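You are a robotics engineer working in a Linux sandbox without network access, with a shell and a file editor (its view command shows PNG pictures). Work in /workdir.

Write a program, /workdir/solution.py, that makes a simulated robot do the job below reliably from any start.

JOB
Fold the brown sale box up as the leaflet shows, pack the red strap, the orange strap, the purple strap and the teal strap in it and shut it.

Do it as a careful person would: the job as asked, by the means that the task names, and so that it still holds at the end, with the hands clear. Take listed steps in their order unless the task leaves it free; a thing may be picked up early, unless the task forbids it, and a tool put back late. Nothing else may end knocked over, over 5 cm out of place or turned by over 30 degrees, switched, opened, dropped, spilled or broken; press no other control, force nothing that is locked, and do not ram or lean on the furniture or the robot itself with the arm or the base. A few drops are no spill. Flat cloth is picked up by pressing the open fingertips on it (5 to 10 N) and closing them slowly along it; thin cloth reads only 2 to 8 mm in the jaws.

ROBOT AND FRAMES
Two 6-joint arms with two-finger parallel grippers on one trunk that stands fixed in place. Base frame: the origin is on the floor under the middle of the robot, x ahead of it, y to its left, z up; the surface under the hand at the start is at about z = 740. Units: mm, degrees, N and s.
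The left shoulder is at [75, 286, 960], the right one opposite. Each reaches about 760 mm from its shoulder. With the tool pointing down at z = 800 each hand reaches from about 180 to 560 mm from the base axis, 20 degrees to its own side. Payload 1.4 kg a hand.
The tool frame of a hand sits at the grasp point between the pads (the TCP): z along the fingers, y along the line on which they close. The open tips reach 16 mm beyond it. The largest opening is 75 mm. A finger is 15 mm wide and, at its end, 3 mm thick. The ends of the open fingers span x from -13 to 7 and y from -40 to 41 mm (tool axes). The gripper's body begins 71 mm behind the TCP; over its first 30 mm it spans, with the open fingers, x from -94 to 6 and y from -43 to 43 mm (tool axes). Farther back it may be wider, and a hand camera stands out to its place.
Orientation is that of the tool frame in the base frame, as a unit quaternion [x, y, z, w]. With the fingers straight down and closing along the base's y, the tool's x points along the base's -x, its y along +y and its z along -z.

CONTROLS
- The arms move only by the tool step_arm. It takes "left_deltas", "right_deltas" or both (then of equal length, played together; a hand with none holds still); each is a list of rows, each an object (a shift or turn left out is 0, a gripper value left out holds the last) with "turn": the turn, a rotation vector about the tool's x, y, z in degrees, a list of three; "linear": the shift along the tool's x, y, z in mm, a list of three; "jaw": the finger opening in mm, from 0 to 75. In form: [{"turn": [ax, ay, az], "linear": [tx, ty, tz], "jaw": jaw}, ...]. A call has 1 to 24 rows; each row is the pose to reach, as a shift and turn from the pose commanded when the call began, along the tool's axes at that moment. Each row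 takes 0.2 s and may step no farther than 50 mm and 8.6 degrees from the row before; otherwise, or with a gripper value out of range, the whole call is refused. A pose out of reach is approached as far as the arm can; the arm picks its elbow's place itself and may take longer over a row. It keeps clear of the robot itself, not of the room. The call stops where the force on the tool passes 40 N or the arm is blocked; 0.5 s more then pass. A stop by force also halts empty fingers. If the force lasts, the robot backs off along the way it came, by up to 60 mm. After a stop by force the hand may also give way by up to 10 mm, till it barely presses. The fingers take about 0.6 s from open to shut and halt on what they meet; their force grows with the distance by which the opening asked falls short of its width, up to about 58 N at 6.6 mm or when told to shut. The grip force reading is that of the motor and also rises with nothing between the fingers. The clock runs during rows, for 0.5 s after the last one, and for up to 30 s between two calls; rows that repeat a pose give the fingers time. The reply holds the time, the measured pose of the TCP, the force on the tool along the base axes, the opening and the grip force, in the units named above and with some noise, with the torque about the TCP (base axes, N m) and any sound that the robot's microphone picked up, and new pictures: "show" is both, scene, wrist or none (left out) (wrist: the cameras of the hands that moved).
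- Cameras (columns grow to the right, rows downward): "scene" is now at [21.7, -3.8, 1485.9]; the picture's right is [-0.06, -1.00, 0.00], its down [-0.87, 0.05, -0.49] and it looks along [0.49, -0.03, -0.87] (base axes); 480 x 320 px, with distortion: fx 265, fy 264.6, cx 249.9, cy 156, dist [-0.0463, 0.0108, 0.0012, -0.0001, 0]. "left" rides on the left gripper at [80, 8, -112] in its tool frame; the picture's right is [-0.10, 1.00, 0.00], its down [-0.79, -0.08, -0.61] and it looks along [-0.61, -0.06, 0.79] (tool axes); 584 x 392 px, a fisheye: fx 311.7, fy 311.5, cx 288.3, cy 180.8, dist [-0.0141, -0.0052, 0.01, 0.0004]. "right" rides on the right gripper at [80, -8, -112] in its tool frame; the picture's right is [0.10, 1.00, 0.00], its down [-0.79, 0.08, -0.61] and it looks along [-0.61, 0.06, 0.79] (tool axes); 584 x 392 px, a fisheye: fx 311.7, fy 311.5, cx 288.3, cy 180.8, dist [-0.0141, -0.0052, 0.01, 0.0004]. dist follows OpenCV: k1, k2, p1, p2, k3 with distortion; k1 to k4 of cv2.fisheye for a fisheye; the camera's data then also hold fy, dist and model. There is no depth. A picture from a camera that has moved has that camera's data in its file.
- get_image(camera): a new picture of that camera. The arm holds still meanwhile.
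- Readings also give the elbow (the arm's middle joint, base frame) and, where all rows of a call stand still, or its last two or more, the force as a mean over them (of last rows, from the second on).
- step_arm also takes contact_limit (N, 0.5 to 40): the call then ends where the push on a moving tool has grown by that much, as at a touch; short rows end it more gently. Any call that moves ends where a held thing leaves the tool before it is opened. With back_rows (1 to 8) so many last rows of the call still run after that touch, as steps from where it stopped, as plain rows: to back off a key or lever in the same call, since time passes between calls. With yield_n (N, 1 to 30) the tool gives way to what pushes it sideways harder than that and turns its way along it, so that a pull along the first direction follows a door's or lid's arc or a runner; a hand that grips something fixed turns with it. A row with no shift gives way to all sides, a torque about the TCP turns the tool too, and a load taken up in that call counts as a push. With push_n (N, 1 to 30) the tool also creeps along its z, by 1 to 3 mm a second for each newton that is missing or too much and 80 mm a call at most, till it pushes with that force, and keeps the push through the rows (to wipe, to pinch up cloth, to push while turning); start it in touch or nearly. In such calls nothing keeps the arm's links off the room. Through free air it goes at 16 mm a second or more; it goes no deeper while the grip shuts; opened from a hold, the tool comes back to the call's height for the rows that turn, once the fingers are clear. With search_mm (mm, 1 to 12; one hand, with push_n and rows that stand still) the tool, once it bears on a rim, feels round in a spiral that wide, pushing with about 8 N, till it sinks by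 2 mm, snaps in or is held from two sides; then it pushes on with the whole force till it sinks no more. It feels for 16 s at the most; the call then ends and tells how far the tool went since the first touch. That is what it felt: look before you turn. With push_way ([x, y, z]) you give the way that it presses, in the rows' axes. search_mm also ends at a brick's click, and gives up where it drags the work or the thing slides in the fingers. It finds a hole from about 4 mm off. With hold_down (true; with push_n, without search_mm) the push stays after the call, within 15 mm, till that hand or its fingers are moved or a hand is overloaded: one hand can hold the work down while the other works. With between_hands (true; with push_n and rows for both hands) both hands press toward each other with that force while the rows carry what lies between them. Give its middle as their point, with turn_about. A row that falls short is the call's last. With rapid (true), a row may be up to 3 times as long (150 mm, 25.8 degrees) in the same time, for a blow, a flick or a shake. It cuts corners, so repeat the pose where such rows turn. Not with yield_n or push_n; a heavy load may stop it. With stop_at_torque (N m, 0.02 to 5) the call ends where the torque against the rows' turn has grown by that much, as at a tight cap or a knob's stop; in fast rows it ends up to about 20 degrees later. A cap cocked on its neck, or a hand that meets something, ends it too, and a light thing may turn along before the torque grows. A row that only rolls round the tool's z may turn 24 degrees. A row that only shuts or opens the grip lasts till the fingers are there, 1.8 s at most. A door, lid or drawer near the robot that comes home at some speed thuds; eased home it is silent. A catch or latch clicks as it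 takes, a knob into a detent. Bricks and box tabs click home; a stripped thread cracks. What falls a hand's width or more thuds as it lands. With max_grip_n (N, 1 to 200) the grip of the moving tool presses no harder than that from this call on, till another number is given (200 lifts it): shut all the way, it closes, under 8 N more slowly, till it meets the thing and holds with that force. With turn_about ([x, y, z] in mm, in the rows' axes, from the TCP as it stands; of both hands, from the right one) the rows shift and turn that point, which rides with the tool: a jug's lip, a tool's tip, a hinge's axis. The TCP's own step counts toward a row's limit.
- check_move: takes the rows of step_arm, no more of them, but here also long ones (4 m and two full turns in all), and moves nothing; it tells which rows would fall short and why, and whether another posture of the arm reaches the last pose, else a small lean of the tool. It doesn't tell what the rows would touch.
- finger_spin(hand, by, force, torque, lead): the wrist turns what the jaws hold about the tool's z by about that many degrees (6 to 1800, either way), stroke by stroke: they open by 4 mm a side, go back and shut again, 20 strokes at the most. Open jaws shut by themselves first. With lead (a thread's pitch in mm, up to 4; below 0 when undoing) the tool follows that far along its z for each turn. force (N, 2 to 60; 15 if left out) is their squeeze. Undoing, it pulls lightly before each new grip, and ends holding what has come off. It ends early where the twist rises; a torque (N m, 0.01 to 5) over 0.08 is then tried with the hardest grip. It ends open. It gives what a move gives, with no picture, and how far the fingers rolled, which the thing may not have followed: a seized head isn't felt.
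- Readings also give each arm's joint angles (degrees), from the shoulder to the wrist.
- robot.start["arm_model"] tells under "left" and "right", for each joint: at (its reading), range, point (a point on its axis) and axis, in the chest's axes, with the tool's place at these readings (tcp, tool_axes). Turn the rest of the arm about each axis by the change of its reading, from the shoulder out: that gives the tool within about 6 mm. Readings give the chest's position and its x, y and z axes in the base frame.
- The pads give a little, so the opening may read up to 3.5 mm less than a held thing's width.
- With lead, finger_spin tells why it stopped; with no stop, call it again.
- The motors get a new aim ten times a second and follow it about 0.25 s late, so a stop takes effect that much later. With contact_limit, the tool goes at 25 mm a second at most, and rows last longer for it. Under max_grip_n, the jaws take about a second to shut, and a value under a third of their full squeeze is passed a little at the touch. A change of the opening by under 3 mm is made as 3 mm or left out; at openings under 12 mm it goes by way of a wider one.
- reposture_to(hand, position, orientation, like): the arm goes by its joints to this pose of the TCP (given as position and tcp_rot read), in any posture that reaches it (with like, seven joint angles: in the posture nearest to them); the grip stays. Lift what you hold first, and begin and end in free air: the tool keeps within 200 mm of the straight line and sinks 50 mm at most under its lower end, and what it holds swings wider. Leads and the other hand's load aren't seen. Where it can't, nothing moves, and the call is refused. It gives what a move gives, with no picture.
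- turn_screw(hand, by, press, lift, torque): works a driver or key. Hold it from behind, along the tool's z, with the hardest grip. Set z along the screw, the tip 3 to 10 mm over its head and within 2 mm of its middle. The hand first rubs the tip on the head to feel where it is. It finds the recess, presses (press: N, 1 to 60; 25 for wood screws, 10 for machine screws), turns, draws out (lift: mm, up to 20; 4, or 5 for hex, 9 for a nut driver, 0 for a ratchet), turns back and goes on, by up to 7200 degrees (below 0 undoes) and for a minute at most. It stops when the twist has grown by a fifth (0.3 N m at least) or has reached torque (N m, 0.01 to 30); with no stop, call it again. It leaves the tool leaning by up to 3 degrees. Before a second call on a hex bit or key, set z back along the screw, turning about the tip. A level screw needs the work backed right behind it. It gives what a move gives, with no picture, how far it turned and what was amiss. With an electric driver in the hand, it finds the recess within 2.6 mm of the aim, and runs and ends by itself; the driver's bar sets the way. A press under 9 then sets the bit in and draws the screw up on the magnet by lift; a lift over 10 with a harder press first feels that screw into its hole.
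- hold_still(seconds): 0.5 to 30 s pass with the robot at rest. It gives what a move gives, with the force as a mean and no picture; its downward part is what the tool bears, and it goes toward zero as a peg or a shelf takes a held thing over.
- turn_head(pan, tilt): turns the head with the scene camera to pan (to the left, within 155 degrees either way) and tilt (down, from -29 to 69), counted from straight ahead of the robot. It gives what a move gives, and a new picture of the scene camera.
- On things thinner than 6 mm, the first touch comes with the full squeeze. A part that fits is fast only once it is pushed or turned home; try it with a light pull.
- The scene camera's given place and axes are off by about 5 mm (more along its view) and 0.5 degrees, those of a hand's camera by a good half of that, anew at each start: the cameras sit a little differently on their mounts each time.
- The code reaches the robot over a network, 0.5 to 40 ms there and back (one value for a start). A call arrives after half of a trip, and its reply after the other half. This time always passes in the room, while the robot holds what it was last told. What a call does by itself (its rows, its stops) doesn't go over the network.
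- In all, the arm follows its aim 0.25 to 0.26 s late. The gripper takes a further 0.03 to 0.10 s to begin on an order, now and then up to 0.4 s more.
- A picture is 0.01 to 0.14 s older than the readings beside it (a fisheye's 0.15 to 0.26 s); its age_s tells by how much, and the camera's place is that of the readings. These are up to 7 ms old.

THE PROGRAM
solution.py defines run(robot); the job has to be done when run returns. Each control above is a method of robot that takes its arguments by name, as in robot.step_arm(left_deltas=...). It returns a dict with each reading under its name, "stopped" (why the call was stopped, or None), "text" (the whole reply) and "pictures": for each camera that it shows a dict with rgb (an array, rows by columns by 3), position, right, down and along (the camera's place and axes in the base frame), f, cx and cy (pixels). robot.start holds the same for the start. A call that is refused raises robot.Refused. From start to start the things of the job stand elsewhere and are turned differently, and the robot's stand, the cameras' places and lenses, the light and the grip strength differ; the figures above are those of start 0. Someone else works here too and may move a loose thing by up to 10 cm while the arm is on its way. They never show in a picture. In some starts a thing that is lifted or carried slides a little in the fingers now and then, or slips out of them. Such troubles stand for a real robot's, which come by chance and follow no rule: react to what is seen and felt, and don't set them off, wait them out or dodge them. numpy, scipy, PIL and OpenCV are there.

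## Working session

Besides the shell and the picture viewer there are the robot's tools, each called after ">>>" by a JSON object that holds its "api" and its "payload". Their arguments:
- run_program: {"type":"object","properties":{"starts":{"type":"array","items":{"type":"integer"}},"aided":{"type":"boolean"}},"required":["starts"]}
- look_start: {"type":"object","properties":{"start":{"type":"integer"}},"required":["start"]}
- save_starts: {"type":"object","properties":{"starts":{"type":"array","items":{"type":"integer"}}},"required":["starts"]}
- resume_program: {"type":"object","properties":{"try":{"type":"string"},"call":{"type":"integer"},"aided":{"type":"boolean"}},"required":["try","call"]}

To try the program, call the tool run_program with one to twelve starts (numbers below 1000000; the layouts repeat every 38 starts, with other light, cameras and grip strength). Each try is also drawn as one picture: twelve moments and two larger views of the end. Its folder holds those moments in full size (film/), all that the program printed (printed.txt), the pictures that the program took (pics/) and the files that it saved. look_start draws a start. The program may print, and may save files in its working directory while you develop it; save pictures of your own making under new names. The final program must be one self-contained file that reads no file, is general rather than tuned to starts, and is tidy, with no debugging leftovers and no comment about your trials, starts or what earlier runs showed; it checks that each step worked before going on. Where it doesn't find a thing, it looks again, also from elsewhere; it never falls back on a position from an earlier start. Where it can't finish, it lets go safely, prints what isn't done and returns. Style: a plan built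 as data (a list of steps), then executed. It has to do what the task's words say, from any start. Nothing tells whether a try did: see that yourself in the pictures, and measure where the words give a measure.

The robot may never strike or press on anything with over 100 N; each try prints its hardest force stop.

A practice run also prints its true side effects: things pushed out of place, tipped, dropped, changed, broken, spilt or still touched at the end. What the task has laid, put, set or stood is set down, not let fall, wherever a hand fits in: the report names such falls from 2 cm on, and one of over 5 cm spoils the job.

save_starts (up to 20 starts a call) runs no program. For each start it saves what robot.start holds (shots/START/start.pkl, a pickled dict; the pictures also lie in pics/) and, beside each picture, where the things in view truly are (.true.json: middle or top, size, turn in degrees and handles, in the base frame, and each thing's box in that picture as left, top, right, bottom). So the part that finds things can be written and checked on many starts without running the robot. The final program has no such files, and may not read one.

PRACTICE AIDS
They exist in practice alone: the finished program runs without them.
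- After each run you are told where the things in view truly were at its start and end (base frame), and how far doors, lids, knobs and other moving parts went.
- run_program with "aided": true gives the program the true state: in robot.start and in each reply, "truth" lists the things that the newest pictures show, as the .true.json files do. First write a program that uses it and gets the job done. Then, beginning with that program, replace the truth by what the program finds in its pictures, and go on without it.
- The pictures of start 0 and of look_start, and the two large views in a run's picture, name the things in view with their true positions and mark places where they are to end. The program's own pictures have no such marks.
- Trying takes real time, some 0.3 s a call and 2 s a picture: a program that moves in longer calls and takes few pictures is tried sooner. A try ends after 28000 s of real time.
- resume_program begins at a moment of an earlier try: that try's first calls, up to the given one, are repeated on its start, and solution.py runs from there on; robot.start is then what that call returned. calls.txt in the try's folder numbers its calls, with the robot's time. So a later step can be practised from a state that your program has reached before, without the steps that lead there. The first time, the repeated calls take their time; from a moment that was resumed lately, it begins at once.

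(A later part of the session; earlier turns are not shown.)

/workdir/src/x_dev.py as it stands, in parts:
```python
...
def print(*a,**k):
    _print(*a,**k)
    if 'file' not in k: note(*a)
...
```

```bash
cd /workdir && python3 -c "
import cv2,numpy as np,glob
a=cv2.imread('runs/125_start29/film/08_591s.png'); print(a.shape)
b=cv2.imread('runs/125_start29/pics/026_scene.png'); 
fs=sorted(glob.glob('runs/125_start29/pics/*_scene.png')); print(fs)
c=cv2.imread(fs[-1]); d=cv2.imread(fs[2])
o=np.vstack([np.hstack([cv2.resize(a,(720,480)),cv2.resize(b,(720,480))]),np.hstack([cv2.resize(c,(720,480)),cv2.resize(d,(720,480))])])
cv2.imwrite('tmp.png',o)
"; cat src/f_hand.py
```

```text
(400, 640, 3)
['runs/125_start29/pics/000_scene.png', 'runs/125_start29/pics/001_scene.png', 'runs/125_start29/pics/007_scene.png', 'runs/125_start29/pics/026_scene.png', 'runs/125_start29/pics/031_scene.png', 'runs/125_start29/pics/032_scene.png', 'runs/125_start29/pics/033_scene.png', 'runs/125_start29/pics/339_scene.png', 'runs/125_start29/pics/362_scene.png', 'runs/125_start29/pics/399_scene.png', 'runs/125_start29/pics/426_scene.png', 'runs/125_start29/pics/450_scene.png', 'runs/125_start29/pics/476_scene.png', 'runs/125_start29/pics/501_scene.png']


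class Aim:
    """Where a fingertip is to be and how the tool is to stand, the opening, and the force with
    which the tip is to press.  finger: -1 or 1 for the tip on that side of the tool's y, 0 for
    the point between the tips.  span: the opening that the jaws will truly have, if it differs."""

    def __init__(self, tip, R, jaw, finger=0, push=(0, 0, 0), span=None, speed=200):
        self.tip, self.R, self.jaw, self.push, self.speed = vec(*tip), R, np.clip(jaw, 0, 75), vec(*push), speed
        self.point = vec(lowest_corner(R), finger * (self.jaw if span is None else span) / 2, 16)

    def pose(self, within):
        return within @ frame(self.R, self.tip - self.R @ self.point) @ handed(within)


def lowest_corner(R):
    """Tool x of the place on a fingertip's end that meets the table first."""
    return 1.2 - np.clip(35 * R[2, 0], -5.2, 5.2)


class Hand:
    """Moves one arm to true poses: its joint offsets, friction and softness are made up for.
    Aims are in the box frame unless another is named."""
    LAG = np.radians([.22, .9, .55, .55, .48, .42])
    STIFF = vec(80, 80, 80, 10, 10, 10) * 1000
    MOST_FOLDED = 152  # Degrees of the elbow; beyond them the forearm meets the trunk.

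    def __init__(self, robot, world, name):
        self.robot, self.world, self.name, self.chain = robot, world, name, world.chain[name]
        self.other = self.post = self.carries = None
        self.clicks, self.jaw, self.in_step = 0, 75., False
        self.read(robot.start)
        self.forget()

    def read(self, reply):
        get = lambda key: reply[f'{self.name}_{key}']
        self.reading = frame(Rotation.from_quat(get('tcp_rot')).as_matrix(), get('position'))
        self.q = self.chain.solve(self.reading, np.radians(get('joint angles'))[Chain.JOINTS], np.full(6, -1.))[0]
        self.width, self.force = get('grip_width'), vec(*get('force'))

    def take(self, reply):
        """Reads the reply to a move; returns why that has stopped.  A stop resets the commands of both hands."""
        stop = reply['stopped'] or next(iter(re.findall('.*out of reach.*', reply['text'])), None)
        self.clicks += len(re.findall('click', ''.join(re.findall('heard.*', reply['text']))))
        for hand in (self, self.other):
            hand.read(reply)
            hand.in_step = hand.in_step and not stop
        return stop

    def forget(self):
        """Gives up the goal: the arm is to stay where it is."""
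        self.goal, self.sent, self.lag, self.load, self.push = self.q, self.q, np.zeros(6), np.zeros(6), np.zeros(3)

    def command_anew(self):
        """Rows count from the last command, which is unknown at the start and after a stop: this sets it."""
        T = self.chain.forward(self.sent)[0]
        try:
            self.in_step = True
            self.take(self.robot.reposture_to(
                hand=self.name, position=T[:3, 3].tolist(), like=np.insert(np.degrees(self.sent), 2, 0).tolist(),
                orientation=Rotation.from_matrix(T[:3, :3]).as_quat().tolist()))
        except self.robot.Refused:
            self.in_step = False

    def frame(self, within):
        return self.world.box() if within is None else within

    def tip(self, aim, within=None):
        """Where the point of the tool that this aim speaks of is now."""
        within = self.frame(within)
        return apply(inv(within) @ self.world.tool(self.name, self.q) @ handed(within), aim.point)

    def from_shoulder(self, place, within=None):
        return vec(*place) - apply(inv(self.frame(within)), self.chain.points[0])

    def outward(self, place, within=None):
        return bearing(self.from_shoulder(place, within))

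    def row(self, q, jaw, shift=(0, 0, 0)):
        D = inv(self.chain.forward(self.sent)[0]) @ frame(p=shift) @ self.chain.forward(q)[0]
        return dict(linear=D[:3, 3].tolist(), turn=np.degrees(logm(D[:3, :3])).tolist(), jaw=float(jaw))

    def against_body(self, postures):
        """Asks the robot by how many mm its own body keeps the arm from these postures, with a margin."""
        if min(self.chain.forward(q)[0][0, 3] for q in postures) > 360:
            return 0
        margin = vec(-10, -8 * np.sign(self.chain.points[0, 1]), -15)
        rows = [self.row(q, self.jaw, margin) for q in (*np.linspace(self.sent, postures[0], 4)[1:3], *postures)]
        text = self.robot.check_move(**{self.name + '_deltas': rows})['text']
        return max(map(float, re.findall(r'body; short by ([\d.]+)', text)), default=0)

    def bent(self, q, arm, push):
        """How far the joints give when a point of the tool, so far from the TCP, presses with this force."""
        return self.chain.forward(q)[1].T @ np.r_[push, np.cross(arm, push)] / self.STIFF

    def elbow(self, aim):
        return np.degrees(self.world.joints(self.name, aim.pose(self.world.box()))[0][2])

    def room(self, aims, within=None):
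        """Degrees that the joints have to spare at the worst of these aims."""
        q, postures, least, within = None, [], np.inf, self.frame(within)
        for aim in aims:
            q, room = self.world.joints(self.name, aim.pose(within), q)
            least = min(least, room, self.MOST_FOLDED - np.degrees(q[2]))
            postures.append(q + self.bent(q, within[:3, :3] @ aim.R @ aim.point, within[:3, :3] @ aim.push))
        short = least > -3 and self.against_body(postures)
        return min(least, -short / 25) if short else least

    def choose(self, options, aims_for, within=None):
        """The first option whose aims the arm reaches with room to spare, else the best one."""
        rooms = []
        for option in options:
            rooms.append(self.room(aims_for(option), within))
            if rooms[-1] > 5:
                break
        if max(rooms) < -3:
            raise Trouble(f'the {self.name} hand does not reach that far')
        return options[int(np.argmax(rooms))]

    def rows(self, aims, within=None, rest=3, exact=True):
        """Joint commands and openings that lead through the aims and rest there for some rows.  The
        jaws answer sooner than the arm, so they get their orders a row later."""
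        within, commands, jaws = self.frame(within), [], [self.jaw]
        goal, lag, load, push = self.goal, self.lag, self.load, self.push
        for aim in aims:
            start, end = self.world.tool(self.name, goal), aim.pose(within)
            point = apply(handed(within), aim.point)
            a, b, turn = apply(start, point), apply(end, point), gap(end, start)[3:]
            first, change, touches = push, within[:3, :3] @ aim.push - push, not push.any()
            count = int(np.ceil(max(1, np.linalg.norm(change) / (3.5 if touches else 8),
                                    5 * np.linalg.norm(b - a) / aim.speed,
                                    np.degrees(np.linalg.norm(turn)) / min(7, aim.speed / 10))))
            for part in np.arange(1, count + 1) / count:
                R, push = expm(turn * part) @ start[:3, :3], first + change * part ** (1 + touches)
                T = frame(R, a + (b - a) * part - R @ point)
                q, room = self.world.joints(self.name, T, goal, 200 if exact else 40)
                if exact and room < -8:
                    raise Trouble(f'the {self.name} hand does not reach that far')
                q = np.clip(q, *(self.chain.limits + np.radians([1, -1])).T)
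                bend = self.bent(q, R @ point, push)
                goal, load, lag = q, bend, np.clip(lag + 3 * (q + bend - goal - load), -self.LAG, self.LAG)
                commands.append(goal + load + lag)
                jaws.append(aim.jaw)
        self.goal, self.lag, self.load, self.push, self.jaw, self.post = goal, lag, load, push, jaws[-1], None
        rest = max(rest, jaws[-1] != jaws[-2])
        return list(zip(commands + commands[-1:] * rest, jaws + jaws[-1:] * rest))

    def go(self, *aims, within=None, rest=3, **options):
        play({self: self.rows(aims, within, rest)}, **options)

    def travel(self, aim, within=None, rest=3):
        """Up, over the box and down to the aim; the wrist turns the way round that its joints allow."""
        start, end = self.world.tool(self.name, self.goal), aim.pose(self.frame(within))
        a, b = (apply(inv(TABLE) @ T, (lowest_corner(T), 0, 16)) for T in (start, end))
        rows = self.rows([Aim(a, start[:3, :3], self.jaw)], TABLE, 0) if self.push.any() else []
        if np.linalg.norm(gap(end, start) * (1, 1, 0, 60, 60, 60)) > 45:
            line, marks = np.linspace(a, b, 7), apply(inv(TABLE) @ self.world.box(), self.world.marks()[0])
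            near = np.linalg.norm(marks[:, None, :2] - line[:, :2], axis=2).min(1) < 110
            lift = lambda p: np.r_[p[:2], max(p[2], marks[near, 2].max(initial=40) + 30)]
            joints = np.linspace(self.goal, self.world.joints(self.name, end)[0], 7)
            turns = [self.world.tool(self.name, q)[:3, :3] for q in joints]
            ways = zip(np.linspace(lift(a), lift(b), 7), turns, [self.jaw] + 6 * [aim.jaw])
            rows += self.rows([Aim(*way) for way in ways], TABLE, 0, exact=False)
        play({self: rows + self.rows([aim], within, rest)})

    def settle(self, good=1., tries=2):
        """Works off what friction has left of the way to the goal."""
        for _ in range(tries):
            J, short, lag = self.chain.forward(self.q)[1], self.goal - self.q, self.sent - self.q
            if np.linalg.norm(J[:3] @ short) < good:
                break
            way, matters = np.sign(short), np.abs(short) * np.linalg.norm(J[:3], axis=0) > .4
            self.lag = np.where(matters, way * np.maximum(way * lag, .8 * self.LAG), lag - short)
            play({self: [(self.goal + self.lag, self.jaw)] * 3})

    def wait(self, rows, **options):
        play({self: [(self.sent, self.jaw)] * rows}, **options)

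    def view(self):
        return Picture(self.robot.get_image(camera=self.name)['pictures'][self.name], self)


def play(rows, **options):
    """Sends joint commands for one hand or both.  Card that slides out from between the fingers
    stops the rows, and so may a lagging arm; then they are taken up again."""
    first, lagged = next(iter(rows)), False
    while any(rows.values()):
        for hand in 3 * (first, first.other):
            if not hand.in_step:
                hand.command_anew()
        for hand in rows:
            hand.sent = hand.sent if hand.in_step else hand.q
        deltas, sent, left = {}, {hand: hand.sent for hand in rows}, []
        while len(left) < 24 and any(rows.values()):
            whole = True
            for hand, commands in rows.items():
                q, jaw = commands[0] if commands else (sent[hand], hand.jaw)
                d = gap(hand.chain.forward(q)[0], hand.chain.forward(sent[hand])[0])
                parts = int(max(np.linalg.norm(d[:3]) / 48, np.degrees(np.linalg.norm(d[3:])) / 8.3)) + 1
                sent[hand], whole = sent[hand] + (q - sent[hand]) / parts, whole and parts == 1
                deltas.setdefault(hand.name + '_deltas', []).append(hand.row(sent[hand], jaw))
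            left.append(rows)
            rows = {hand: commands[whole:] for hand, commands in rows.items()}
        stop = first.take(first.robot.step_arm(**deltas, **options))
        for hand in rows:
            hand.sent = sent[hand]
        if stop:
            lags = 'blocked' in stop and not lagged and all(np.linalg.norm(hand.force) < 15 for hand in rows)
            row, lagged = re.search(r'row (\d+)', stop), lagged or lags
            if not (row and (lags or 'held thing left' in stop)):
                for hand in rows:
                    hand.forget()
                raise Trouble(stop)
            rows = left[min(int(row[1]), len(left)) - 1]
            for hand, commands in rows.items():
                hand.sent = commands[0][0] if commands else hand.sent
```

View /workdir/tmp.png

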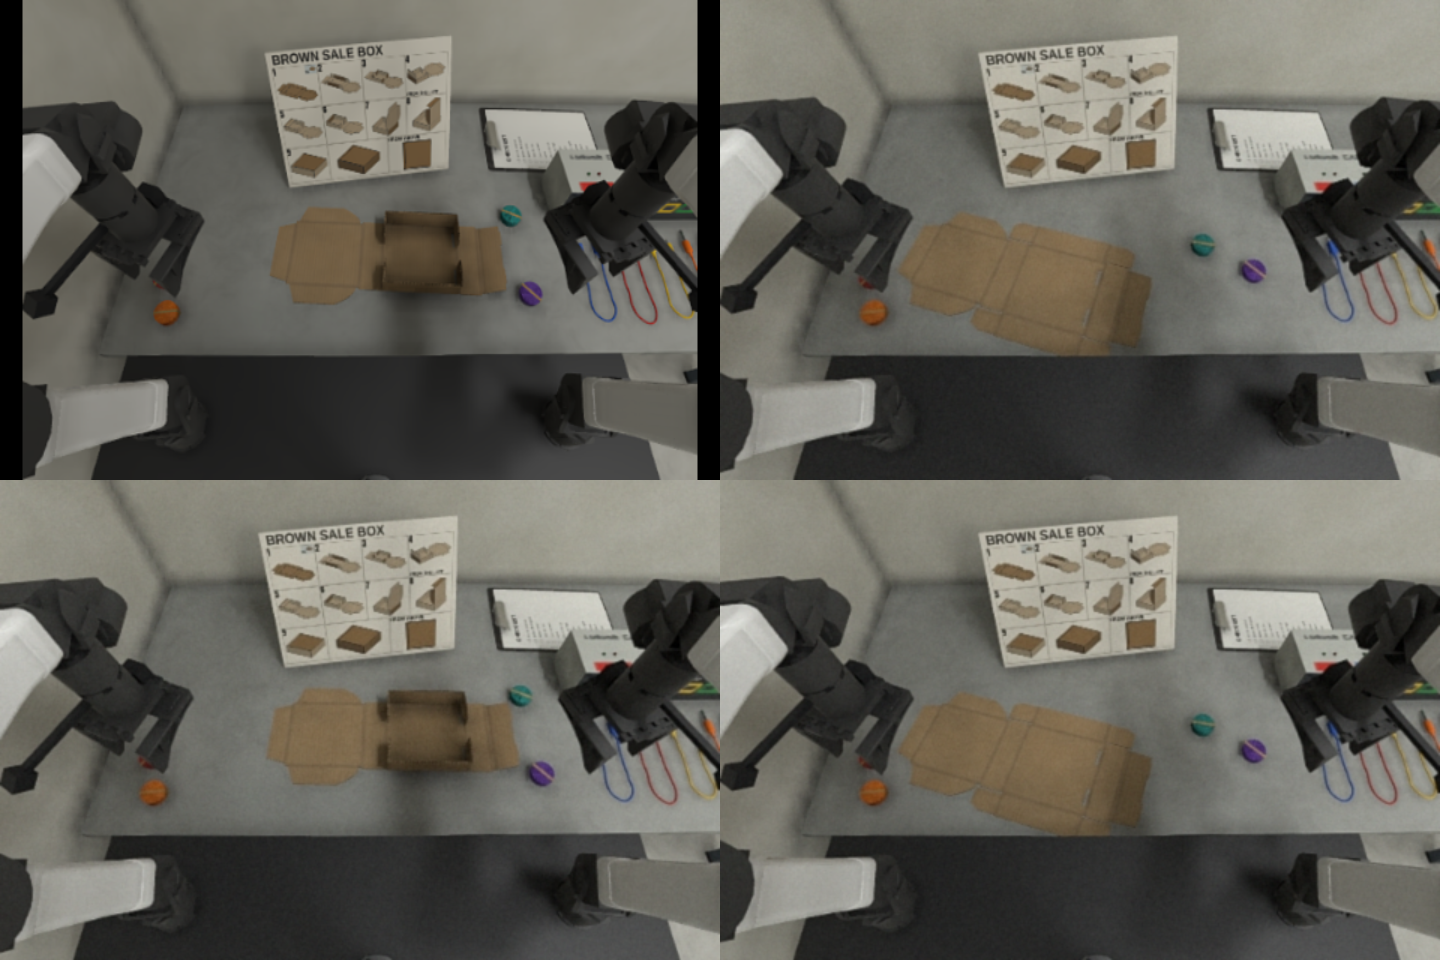

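```bash
cd /workdir && cat src/a_math.py src/b_kin.py src/c_model.py src/g_job.py src/i_plan.py; ls shots | head -50
```

```text
"""Folds the brown sale box as its leaflet shows, packs the four straps in it and shuts it.

One Kalman filter follows the box, each of its creases and the errors of both arms from the
pictures.  The card springs back by about half, so every panel is bent well past its place, again
and again, till it is seen to rest there.  The steps are listed in PLAN at the end.
"""
import re
from collections import namedtuple

import cv2
import numpy as np
from scipy.ndimage import map_coordinates
from scipy.spatial.transform import Rotation

X, Y, Z = np.eye(3)
DOWN = np.diag([-1., 1., -1.])
HANDS = ('left', 'right')


class Trouble(Exception):
    """Something did not work, or is not where it was."""


def vec(*v):
    return np.array(v, float)


def sin(deg):
    return np.sin(np.radians(deg))


def cos(deg):
    return np.cos(np.radians(deg))


def asin(ratio):
    return np.degrees(np.arcsin(np.clip(ratio, -1, 1)))


def bearing(v):
    return np.degrees(np.arctan2(v[1], v[0]))


def unit(v):
    return v / np.linalg.norm(v, axis=-1, keepdims=True)


def expm(v):
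    return Rotation.from_rotvec(v).as_matrix()


def logm(R):
    return Rotation.from_matrix(R).as_rotvec()


def rot(axis, deg):
    return expm(unit(np.asarray(axis, float)) * np.radians(deg))


def heading(deg):
    return rot(Z, deg) @ X


def wrap(deg):
    return (deg + 180) % 360 - 180


def frame(R=np.eye(3), p=(0, 0, 0)):
    T = np.eye(4)
    T[:3, :3], T[:3, 3] = R, p
    return T


def inv(T):
    return frame(T[:3, :3].T, -T[:3, :3].T @ T[:3, 3])


def apply(T, P):
    return np.asarray(P, float) @ T[:3, :3].T + T[:3, 3]


def handed(T):
    """Turns the y axis round if T is a mirrored frame."""
    return np.diag([1, np.sign(np.linalg.det(T)), 1, 1])


def nudge(T, d):
    """T shifted by d[:3] (mm) and turned in place by d[3:] (rad), in the axes it is given in."""
    return frame(expm(d[3:]) @ T[:3, :3], T[:3, 3] + d[:3])


def gap(T, U):
    """The d for which nudge(U, d) is T."""
    return np.r_[T[:3, 3] - U[:3, 3], logm(T[:3, :3] @ U[:3, :3].T)]


def tool(body, toward=0., tilt=0.):
    """Fingers down with the gripper's body on the side of heading `body`, then leant so that
    they point toward heading `toward`."""
    return rot(heading(toward - 90), tilt) @ rot(Z, body) @ DOWN



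TABLE = frame(p=(0, 0, 740.))

class Chain:
    """Kinematics of one arm; angles in radians."""
    JOINTS = [0, 1, 3, 4, 5, 6]
    STRAIGHT = np.radians(14)

    def __init__(self, start, hand):
        model = start['arm_model'][hand]
        chest = frame(np.array(start['chest axes'], float).T, start['chest position'])
        pick = lambda key: np.array(model[key], float)[self.JOINTS]
        self.at, self.limits = np.radians(pick('at')), np.radians(pick('range'))
        self.limits[2, 0] = self.STRAIGHT
        self.points, self.axes = apply(chest, pick('point')), unit(pick('axis') @ chest[:3, :3].T)
        self.home = chest @ frame(expm(logm(np.array(model['tool_axes'], float).T)), model['tcp'])

    def forward(self, q):
        """Tool pose, its Jacobian, and a point on each joint's axis."""
        R, t, points, axes = np.eye(3), np.zeros(3), [], []
        for turn, point, axis in zip(expm(self.axes * (q - self.at)[:, None]), self.points, self.axes):
            points.append(R @ point + t)
            axes.append(R @ axis)
            t = t + R @ (point - turn @ point)
            R = R @ turn
        T, points, axes = frame(R, t) @ self.home, np.array(points), np.array(axes)
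        return T, np.r_[np.cross(axes, T[:3, 3] - points).T, axes.T], points

    def solve(self, T, q=None, offset=np.zeros(6), firm=200):
        """Joint angles for T, and the degrees left to the nearest limit (below 0: out of reach).  Out of
        reach, the tool leans the more to get to its place, the less firm its turn is."""
        q = np.radians([0, 20, 80, 50, 90, 0.]) if q is None else q.copy()
        weight, elbow = vec(1, 1, 1, firm, firm, firm), np.eye(6)[2]
        least_squares = lambda J, e: np.linalg.solve(J.T @ J + 25 * np.eye(6), J.T @ e)
        for _ in range(30):
            now, J, _ = self.forward(q)
            e, J = gap(T, now) * weight, J * weight[:, None]
            step, left = least_squares(J, e), elbow * (self.STRAIGHT + offset - q)
            if step[2] < left[2]:
                step = left + least_squares(J * (1 - elbow), e - J @ left)
            if np.linalg.norm(J @ step) < .05:
                break
            q += step * min(1, .45 / np.abs(step).max())
        room = np.degrees(np.minimum(q - offset - self.limits[:, 0], self.limits[:, 1] - q + offset).min())
        return q, room - np.linalg.norm(e)

# The blank, flat, in the box frame: origin on the table under the middle of the base, the lid
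# toward +y.  A panel is (parent, point on its crease, way from the crease to the panel, outline).
CARD = 2.8
SIDE, EAR, FRONT, TOP, INNER, BACK, LID, FLAP, WING = 81.5, 83.1, 86.7, 135.6, 142.3, 86.6, 135.6, 298.6, 77.2
SIDE_EDGE, INNER_EDGE, FLAP_EDGE, WING_EDGE = 131., 188.5, 339., 118.


def both_sides(half):
    return half + [(-x, y) for x, y in half[::-1]]


PANELS = {
    'base': (None, None, None, both_sides([(SIDE, -FRONT), (SIDE, BACK)])),
    'front': ('base', (0, -FRONT), -Y, both_sides([(82.5, -TOP), (82.5, -FRONT)])),
    'top': ('front', (0, -TOP), -Y, both_sides([(79, -INNER), (79, -TOP)])),
    'inner': ('top', (0, -INNER), -Y, both_sides([(76.5, -INNER_EDGE), (79, -INNER)])),
    'back': ('base', (0, BACK), Y, both_sides([(82.5, BACK), (82.5, LID)])),
    'lid': ('back', (0, LID), Y, both_sides([(WING, LID), (WING, FLAP)])),
    'flap': ('lid', (0, FLAP), Y, both_sides([(73, FLAP), (61, FLAP_EDGE)]))}
for mark, s in (('+', 1), ('-', -1)):
    for name, parent, crease, way, outline in (
            ('side', 'base', (SIDE, 0), s * X,
             [(SIDE, -EAR), (SIDE_EDGE, -EAR), (SIDE_EDGE, EAR), (SIDE, EAR)]),
            ('front ear', 'side' + mark, (0, -EAR), -Y,
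             [(84.5, -EAR), (84.5, -141.3), (119.5, -141.3), (129.3, -123), (129.3, -EAR)]),
            ('back ear', 'side' + mark, (0, EAR), Y,
             [(84.5, EAR), (84.5, 139.5), (119.2, 139.5), (129.2, 120), (129.2, EAR)]),
            ('wing', 'lid', (WING, 0), s * X,
             [(WING, 140), (88.5, 146), (98, 155), (109.8, 171.5), (WING_EDGE, 187), (WING_EDGE, 276), (WING, 289.8)])):
        PANELS[name + mark] = (parent, (s * crease[0], crease[1]), way, [(s * x, y) for x, y in outline])
NAMES = list(PANELS)


def placed(angles):
    """Where each panel of the flat blank gets to when its creases stand at these angles."""
    out = {}
    for name, (parent, crease, way, _) in PANELS.items():
        out[name] = np.eye(4)
        if parent:
            pivot, R = vec(*crease, CARD / 2), rot(np.cross(way, Z), angles.get(name, 0.))
            out[name] = out[parent] @ frame(R, pivot - R @ pivot)
    return out


def family(name):
    return [name] + [n for child in NAMES if PANELS[child][0] == name for n in family(child)]


def outline_marks(spacing=5.):
    """Points along all panel edges (flat blank), their outward normals and panel numbers; each panel's bounds."""
    points, normals, owners, walls = [], [], [], []
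    for k, name in enumerate(NAMES):
        corners = np.array([(*c, CARD / 2) for c in PANELS[name][3]])
        walls.append([])
        for a, b in zip(corners, np.roll(corners, -1, 0)):
            out = unit(np.cross(b - a, Z))
            out *= np.sign(out @ (a - corners.mean(0)))
            walls[k].append((*out[:2], out @ a))
            count = int(np.linalg.norm(b - a) / spacing)
            for t in (np.arange(count) + .5) / max(count, 1):
                points.append(a + (b - a) * t), normals.append(out), owners.append(k)
    return np.array(points), np.array(normals), np.array(owners), [np.array(w) for w in walls]


MARKS, MARK_OUT, MARK_PANEL, WALLS = outline_marks()


def first_hit(panels, eye, targets):
    """How far along the rays from the eye through the targets the box is met (1: at the target)."""
    depth = np.full(len(targets), np.inf)
    for k, name in enumerate(NAMES):
        back = inv(panels[name])
        e, d = apply(back, eye), (targets - eye) @ back[:3, :3].T
        for level in (0, CARD / 2, CARD):
            t = (level - e[2]) / np.where(np.abs(d[:, 2]) < 1e-9, 1e-9, d[:, 2])
            xy = e[:2] + t[:, None] * d[:, :2]
            hit = (t > 0) & (t < depth) & (xy @ WALLS[k][:, :2].T <= WALLS[k][:, 2]).all(1)
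            depth[hit] = t[hit]
    return depth


LID_END, FRONT_END = 1, -1
STRAPS = ('red', 'orange', 'purple', 'teal')

# Ways to hold the box down: the end whose hand does it, the place, the tool, the opening, the force.
HOLDS = {'by the front': (FRONT_END, (0, -121, CARD), tool(90, 90, 38), 75, 12),
         'by the lid': (LID_END, (0, 150, CARD), tool(-90, -90, 35), 75, 15),
         'from behind': (LID_END, (0, 28, CARD), tool(-90, -90, 40), 75, 20),
         'by the base': (FRONT_END, (0, -36, CARD), tool(90, 90, 30), 60, 18),
         'by the rim': (FRONT_END, (0, -74, 51), tool(0, 90, 45), 0, 18)}


class Job:
    """The two hands and what they know of the table."""

    def __init__(self, robot):
        self.robot, self.world = robot, World(robot.start)
        self.left, self.right = self.hands = [Hand(robot, self.world, name) for name in HANDS]
        self.left.other, self.right.other = self.right, self.left
        self.found, self.seen, self.edge, self.end, self.bare, self.work = False, None, None, None, None, None
        self.straps, self.packed = {}, {}

    def hand(self, end):
        return self.left if end * self.world.mirror > 0 else self.right

    def aside(self, hand, x, y):
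        side = 1 if hand is self.left else -1
        hand.travel(Aim((x, side * y, 240), tool(-side * 20), 0 if hand.carries else 75), TABLE)

    def park(self, hand):
        if hand.post != 'parked':
            self.aside(hand, 240, 340)
            hand.post = 'parked'

    def alone(self, hand):
        self.park(hand.other)
        return hand

    def hold(self, how):
        """Has one hand hold the box down; returns the other."""
        end, place, R, jaw, force = HOLDS[how]
        hand, place = self.hand(end), vec(*place)
        if hand.post != how:
            self.alone(hand).travel(Aim(place + 70 * Z, R, jaw))
            self.look(hand)
            hand.go(Aim(place + 6 * Z, R, jaw, speed=100))
            hand.settle(1.5)
            press = Aim(place, R, jaw, push=-force * Z)
            hand.go(Aim(place, R, jaw, speed=30), press, rest=1)
            if not -13 < hand.tip(press)[2] - place[2] < 6:
                raise Trouble(f'the hand does not bear on the box {how}')
            hand.post = how
        return hand.other

    def views(self):
        """The table from the head, with the arms out of the way, and then from each hand."""
        for hand in self.hands:
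            self.park(hand)
        yield Picture(self.robot.get_image(camera='scene')['pictures']['scene'])
        for hand in self.hands:
            for place in ((300, 340), (400, 280), (380, 100)):
                self.aside(hand, *place)
                yield hand.view()
            self.park(hand)

    def survey(self):
        """Finds the box, wherever it is now; returns the view that shows it."""
        for view in self.views():
            self.seen = view
            self.world.loosen()
            if self.found and self.world.update(view):
                return view
            yaw = np.degrees(self.world.x[2])
            self.world.search_box(view, yaw + np.arange(-45, 46, 3) if self.found else np.arange(0, 360, 4))
            if self.world.update(view):
                self.found = True
                return view
        raise Trouble('the box is nowhere to be seen')

    def look(self, hand):
        """Checks the box and its creases in a picture from this hand."""
        view = self.seen = hand.view()
        for shift, turn in ((2, 1), (10, 4)):
            self.world.loosen(shift, turn)
            if self.world.update(view):
                return view
        raise Trouble('the box is not where it was')

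    def angle(self, name):
        """The angle of a crease in the last view, also if that is far from what was expected."""
        if name in self.world.unsure():
            self.world.expect(name, 50, 35)
            self.world.update(self.seen)
        if name in self.world.unsure():
            raise Trouble(f'the {name} panel does not show')
        return self.world.angles()[name]

    def doubt(self, name):
        """Has the next picture measure a crease anew, if that has been bent before."""
        angle = self.world.angles()[name]
        if angle > 12:
            self.world.expect(name, angle, 20)

    def strap(self, colour):
        """Where a strap was last seen; it is looked for if that is not known."""
        if colour not in self.straps:
            spots = (self.world.find_strap(view, colour) for view in self.views())
            spot = next((spot for spot in spots if spot is not None), None)
            if spot is None:
                raise Trouble(f'the {colour} strap is nowhere to be seen')
            self.straps[colour] = spot
        return self.straps[colour]

    def nearest(self, spot):
        return self.left if spot[1] > 0 else self.right

    def let_go(self):
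        """Takes both hands off the box; a strap stays in its hand."""
        self.left.in_step = self.right.in_step = False
        for hand in sorted(self.hands, key=lambda hand: hand.post in HOLDS):
            if not hand.carries and hand.jaw < hand.width + 3:
                hand.jaw = min(hand.width + 15, 75)
                hand.wait(3)
            self.park(hand)


Step = namedtuple('Step', 'text action arguments', defaults=[()])

PLAN = [
    Step('find the box and the straps', find_everything),
    Step('move the straps out of the way', make_room),
    Step('slide the blank within reach', square_up),
    Step('fold the far side up', fold_side, ('side+',)),
    Step('fold the near side up', fold_side, ('side-',)),
    Step('crease the top of the front wall', crease_top),
    Step('turn the far back ear in', tuck_ear, (1, LID_END)),
    Step('turn the near back ear in', tuck_ear, (-1, LID_END)),
    Step('turn the far front ear in', tuck_ear, (1, FRONT_END)),
    Step('turn the near front ear in', tuck_ear, (-1, FRONT_END)),
    Step('set the near side upright', true_up, (-1,)),
    Step('set the far side upright', true_up, (1,)),
    Step('roll the front wall over the ears and lock it', roll_front),
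    Step('crease the flap', crease_on_lid, ('flap', 0, 0, 85, 168)),
    Step('crease the far wing', crease_on_lid, ('wing+', 225, -90, 87, 168)),
    Step('crease the near wing', crease_on_lid, ('wing-', 225, -90, 38, 92)),
    Step('fold the back wall up', raise_back),
    *[Step(f'pack the {colour} strap', pack, (colour,)) for colour in STRAPS],
    Step('shut the lid', shut)]
AT_WORK_PLACE = (fold_side, crease_top, tuck_ear, true_up, roll_front, crease_on_lid, raise_back)
TRIES = 8


def carry_out(job, step):
    """Does a step, which checks itself; after trouble the hands let go and the box is found anew."""
    for attempt in range(TRIES):
        try:
            if attempt:
                job.let_go()
                job.survey()
            if step.action in AT_WORK_PLACE and drift(job) > 20 and job.world.angles()['back'] < 10:
                job.let_go()
                make_room(job)
                square_up(job)
            step.action(job, *step.arguments)
            return True
        except (Trouble, job.robot.Refused) as trouble:
            print(f'Trouble in "{step.text}": {trouble}')
            if "robot's body" in str(trouble) and step.action in AT_WORK_PLACE:
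                job.work[0] = min(job.work[0] + 12, 430)
    return False


def run(robot):
    job = Job(robot)
    done = next((k for k, step in enumerate(PLAN) if not carry_out(job, step)), len(PLAN))
    for finish in (put_back, Job.let_go):
        try:
            finish(job)
        except (Trouble, robot.Refused) as trouble:
            print(f'Trouble in letting go: {trouble}')
    print('Not done: ' + '; '.join(step.text for step in PLAN[done:]) if PLAN[done:] else 'The box is packed and shut.')
0
1
10
11
12
13
14
15
16
17
18
19
2
20
21
22
23
24
25
26
27
28
29
3
30
31
32
33
34
35
36
37
4
5
6
7
8
9
```

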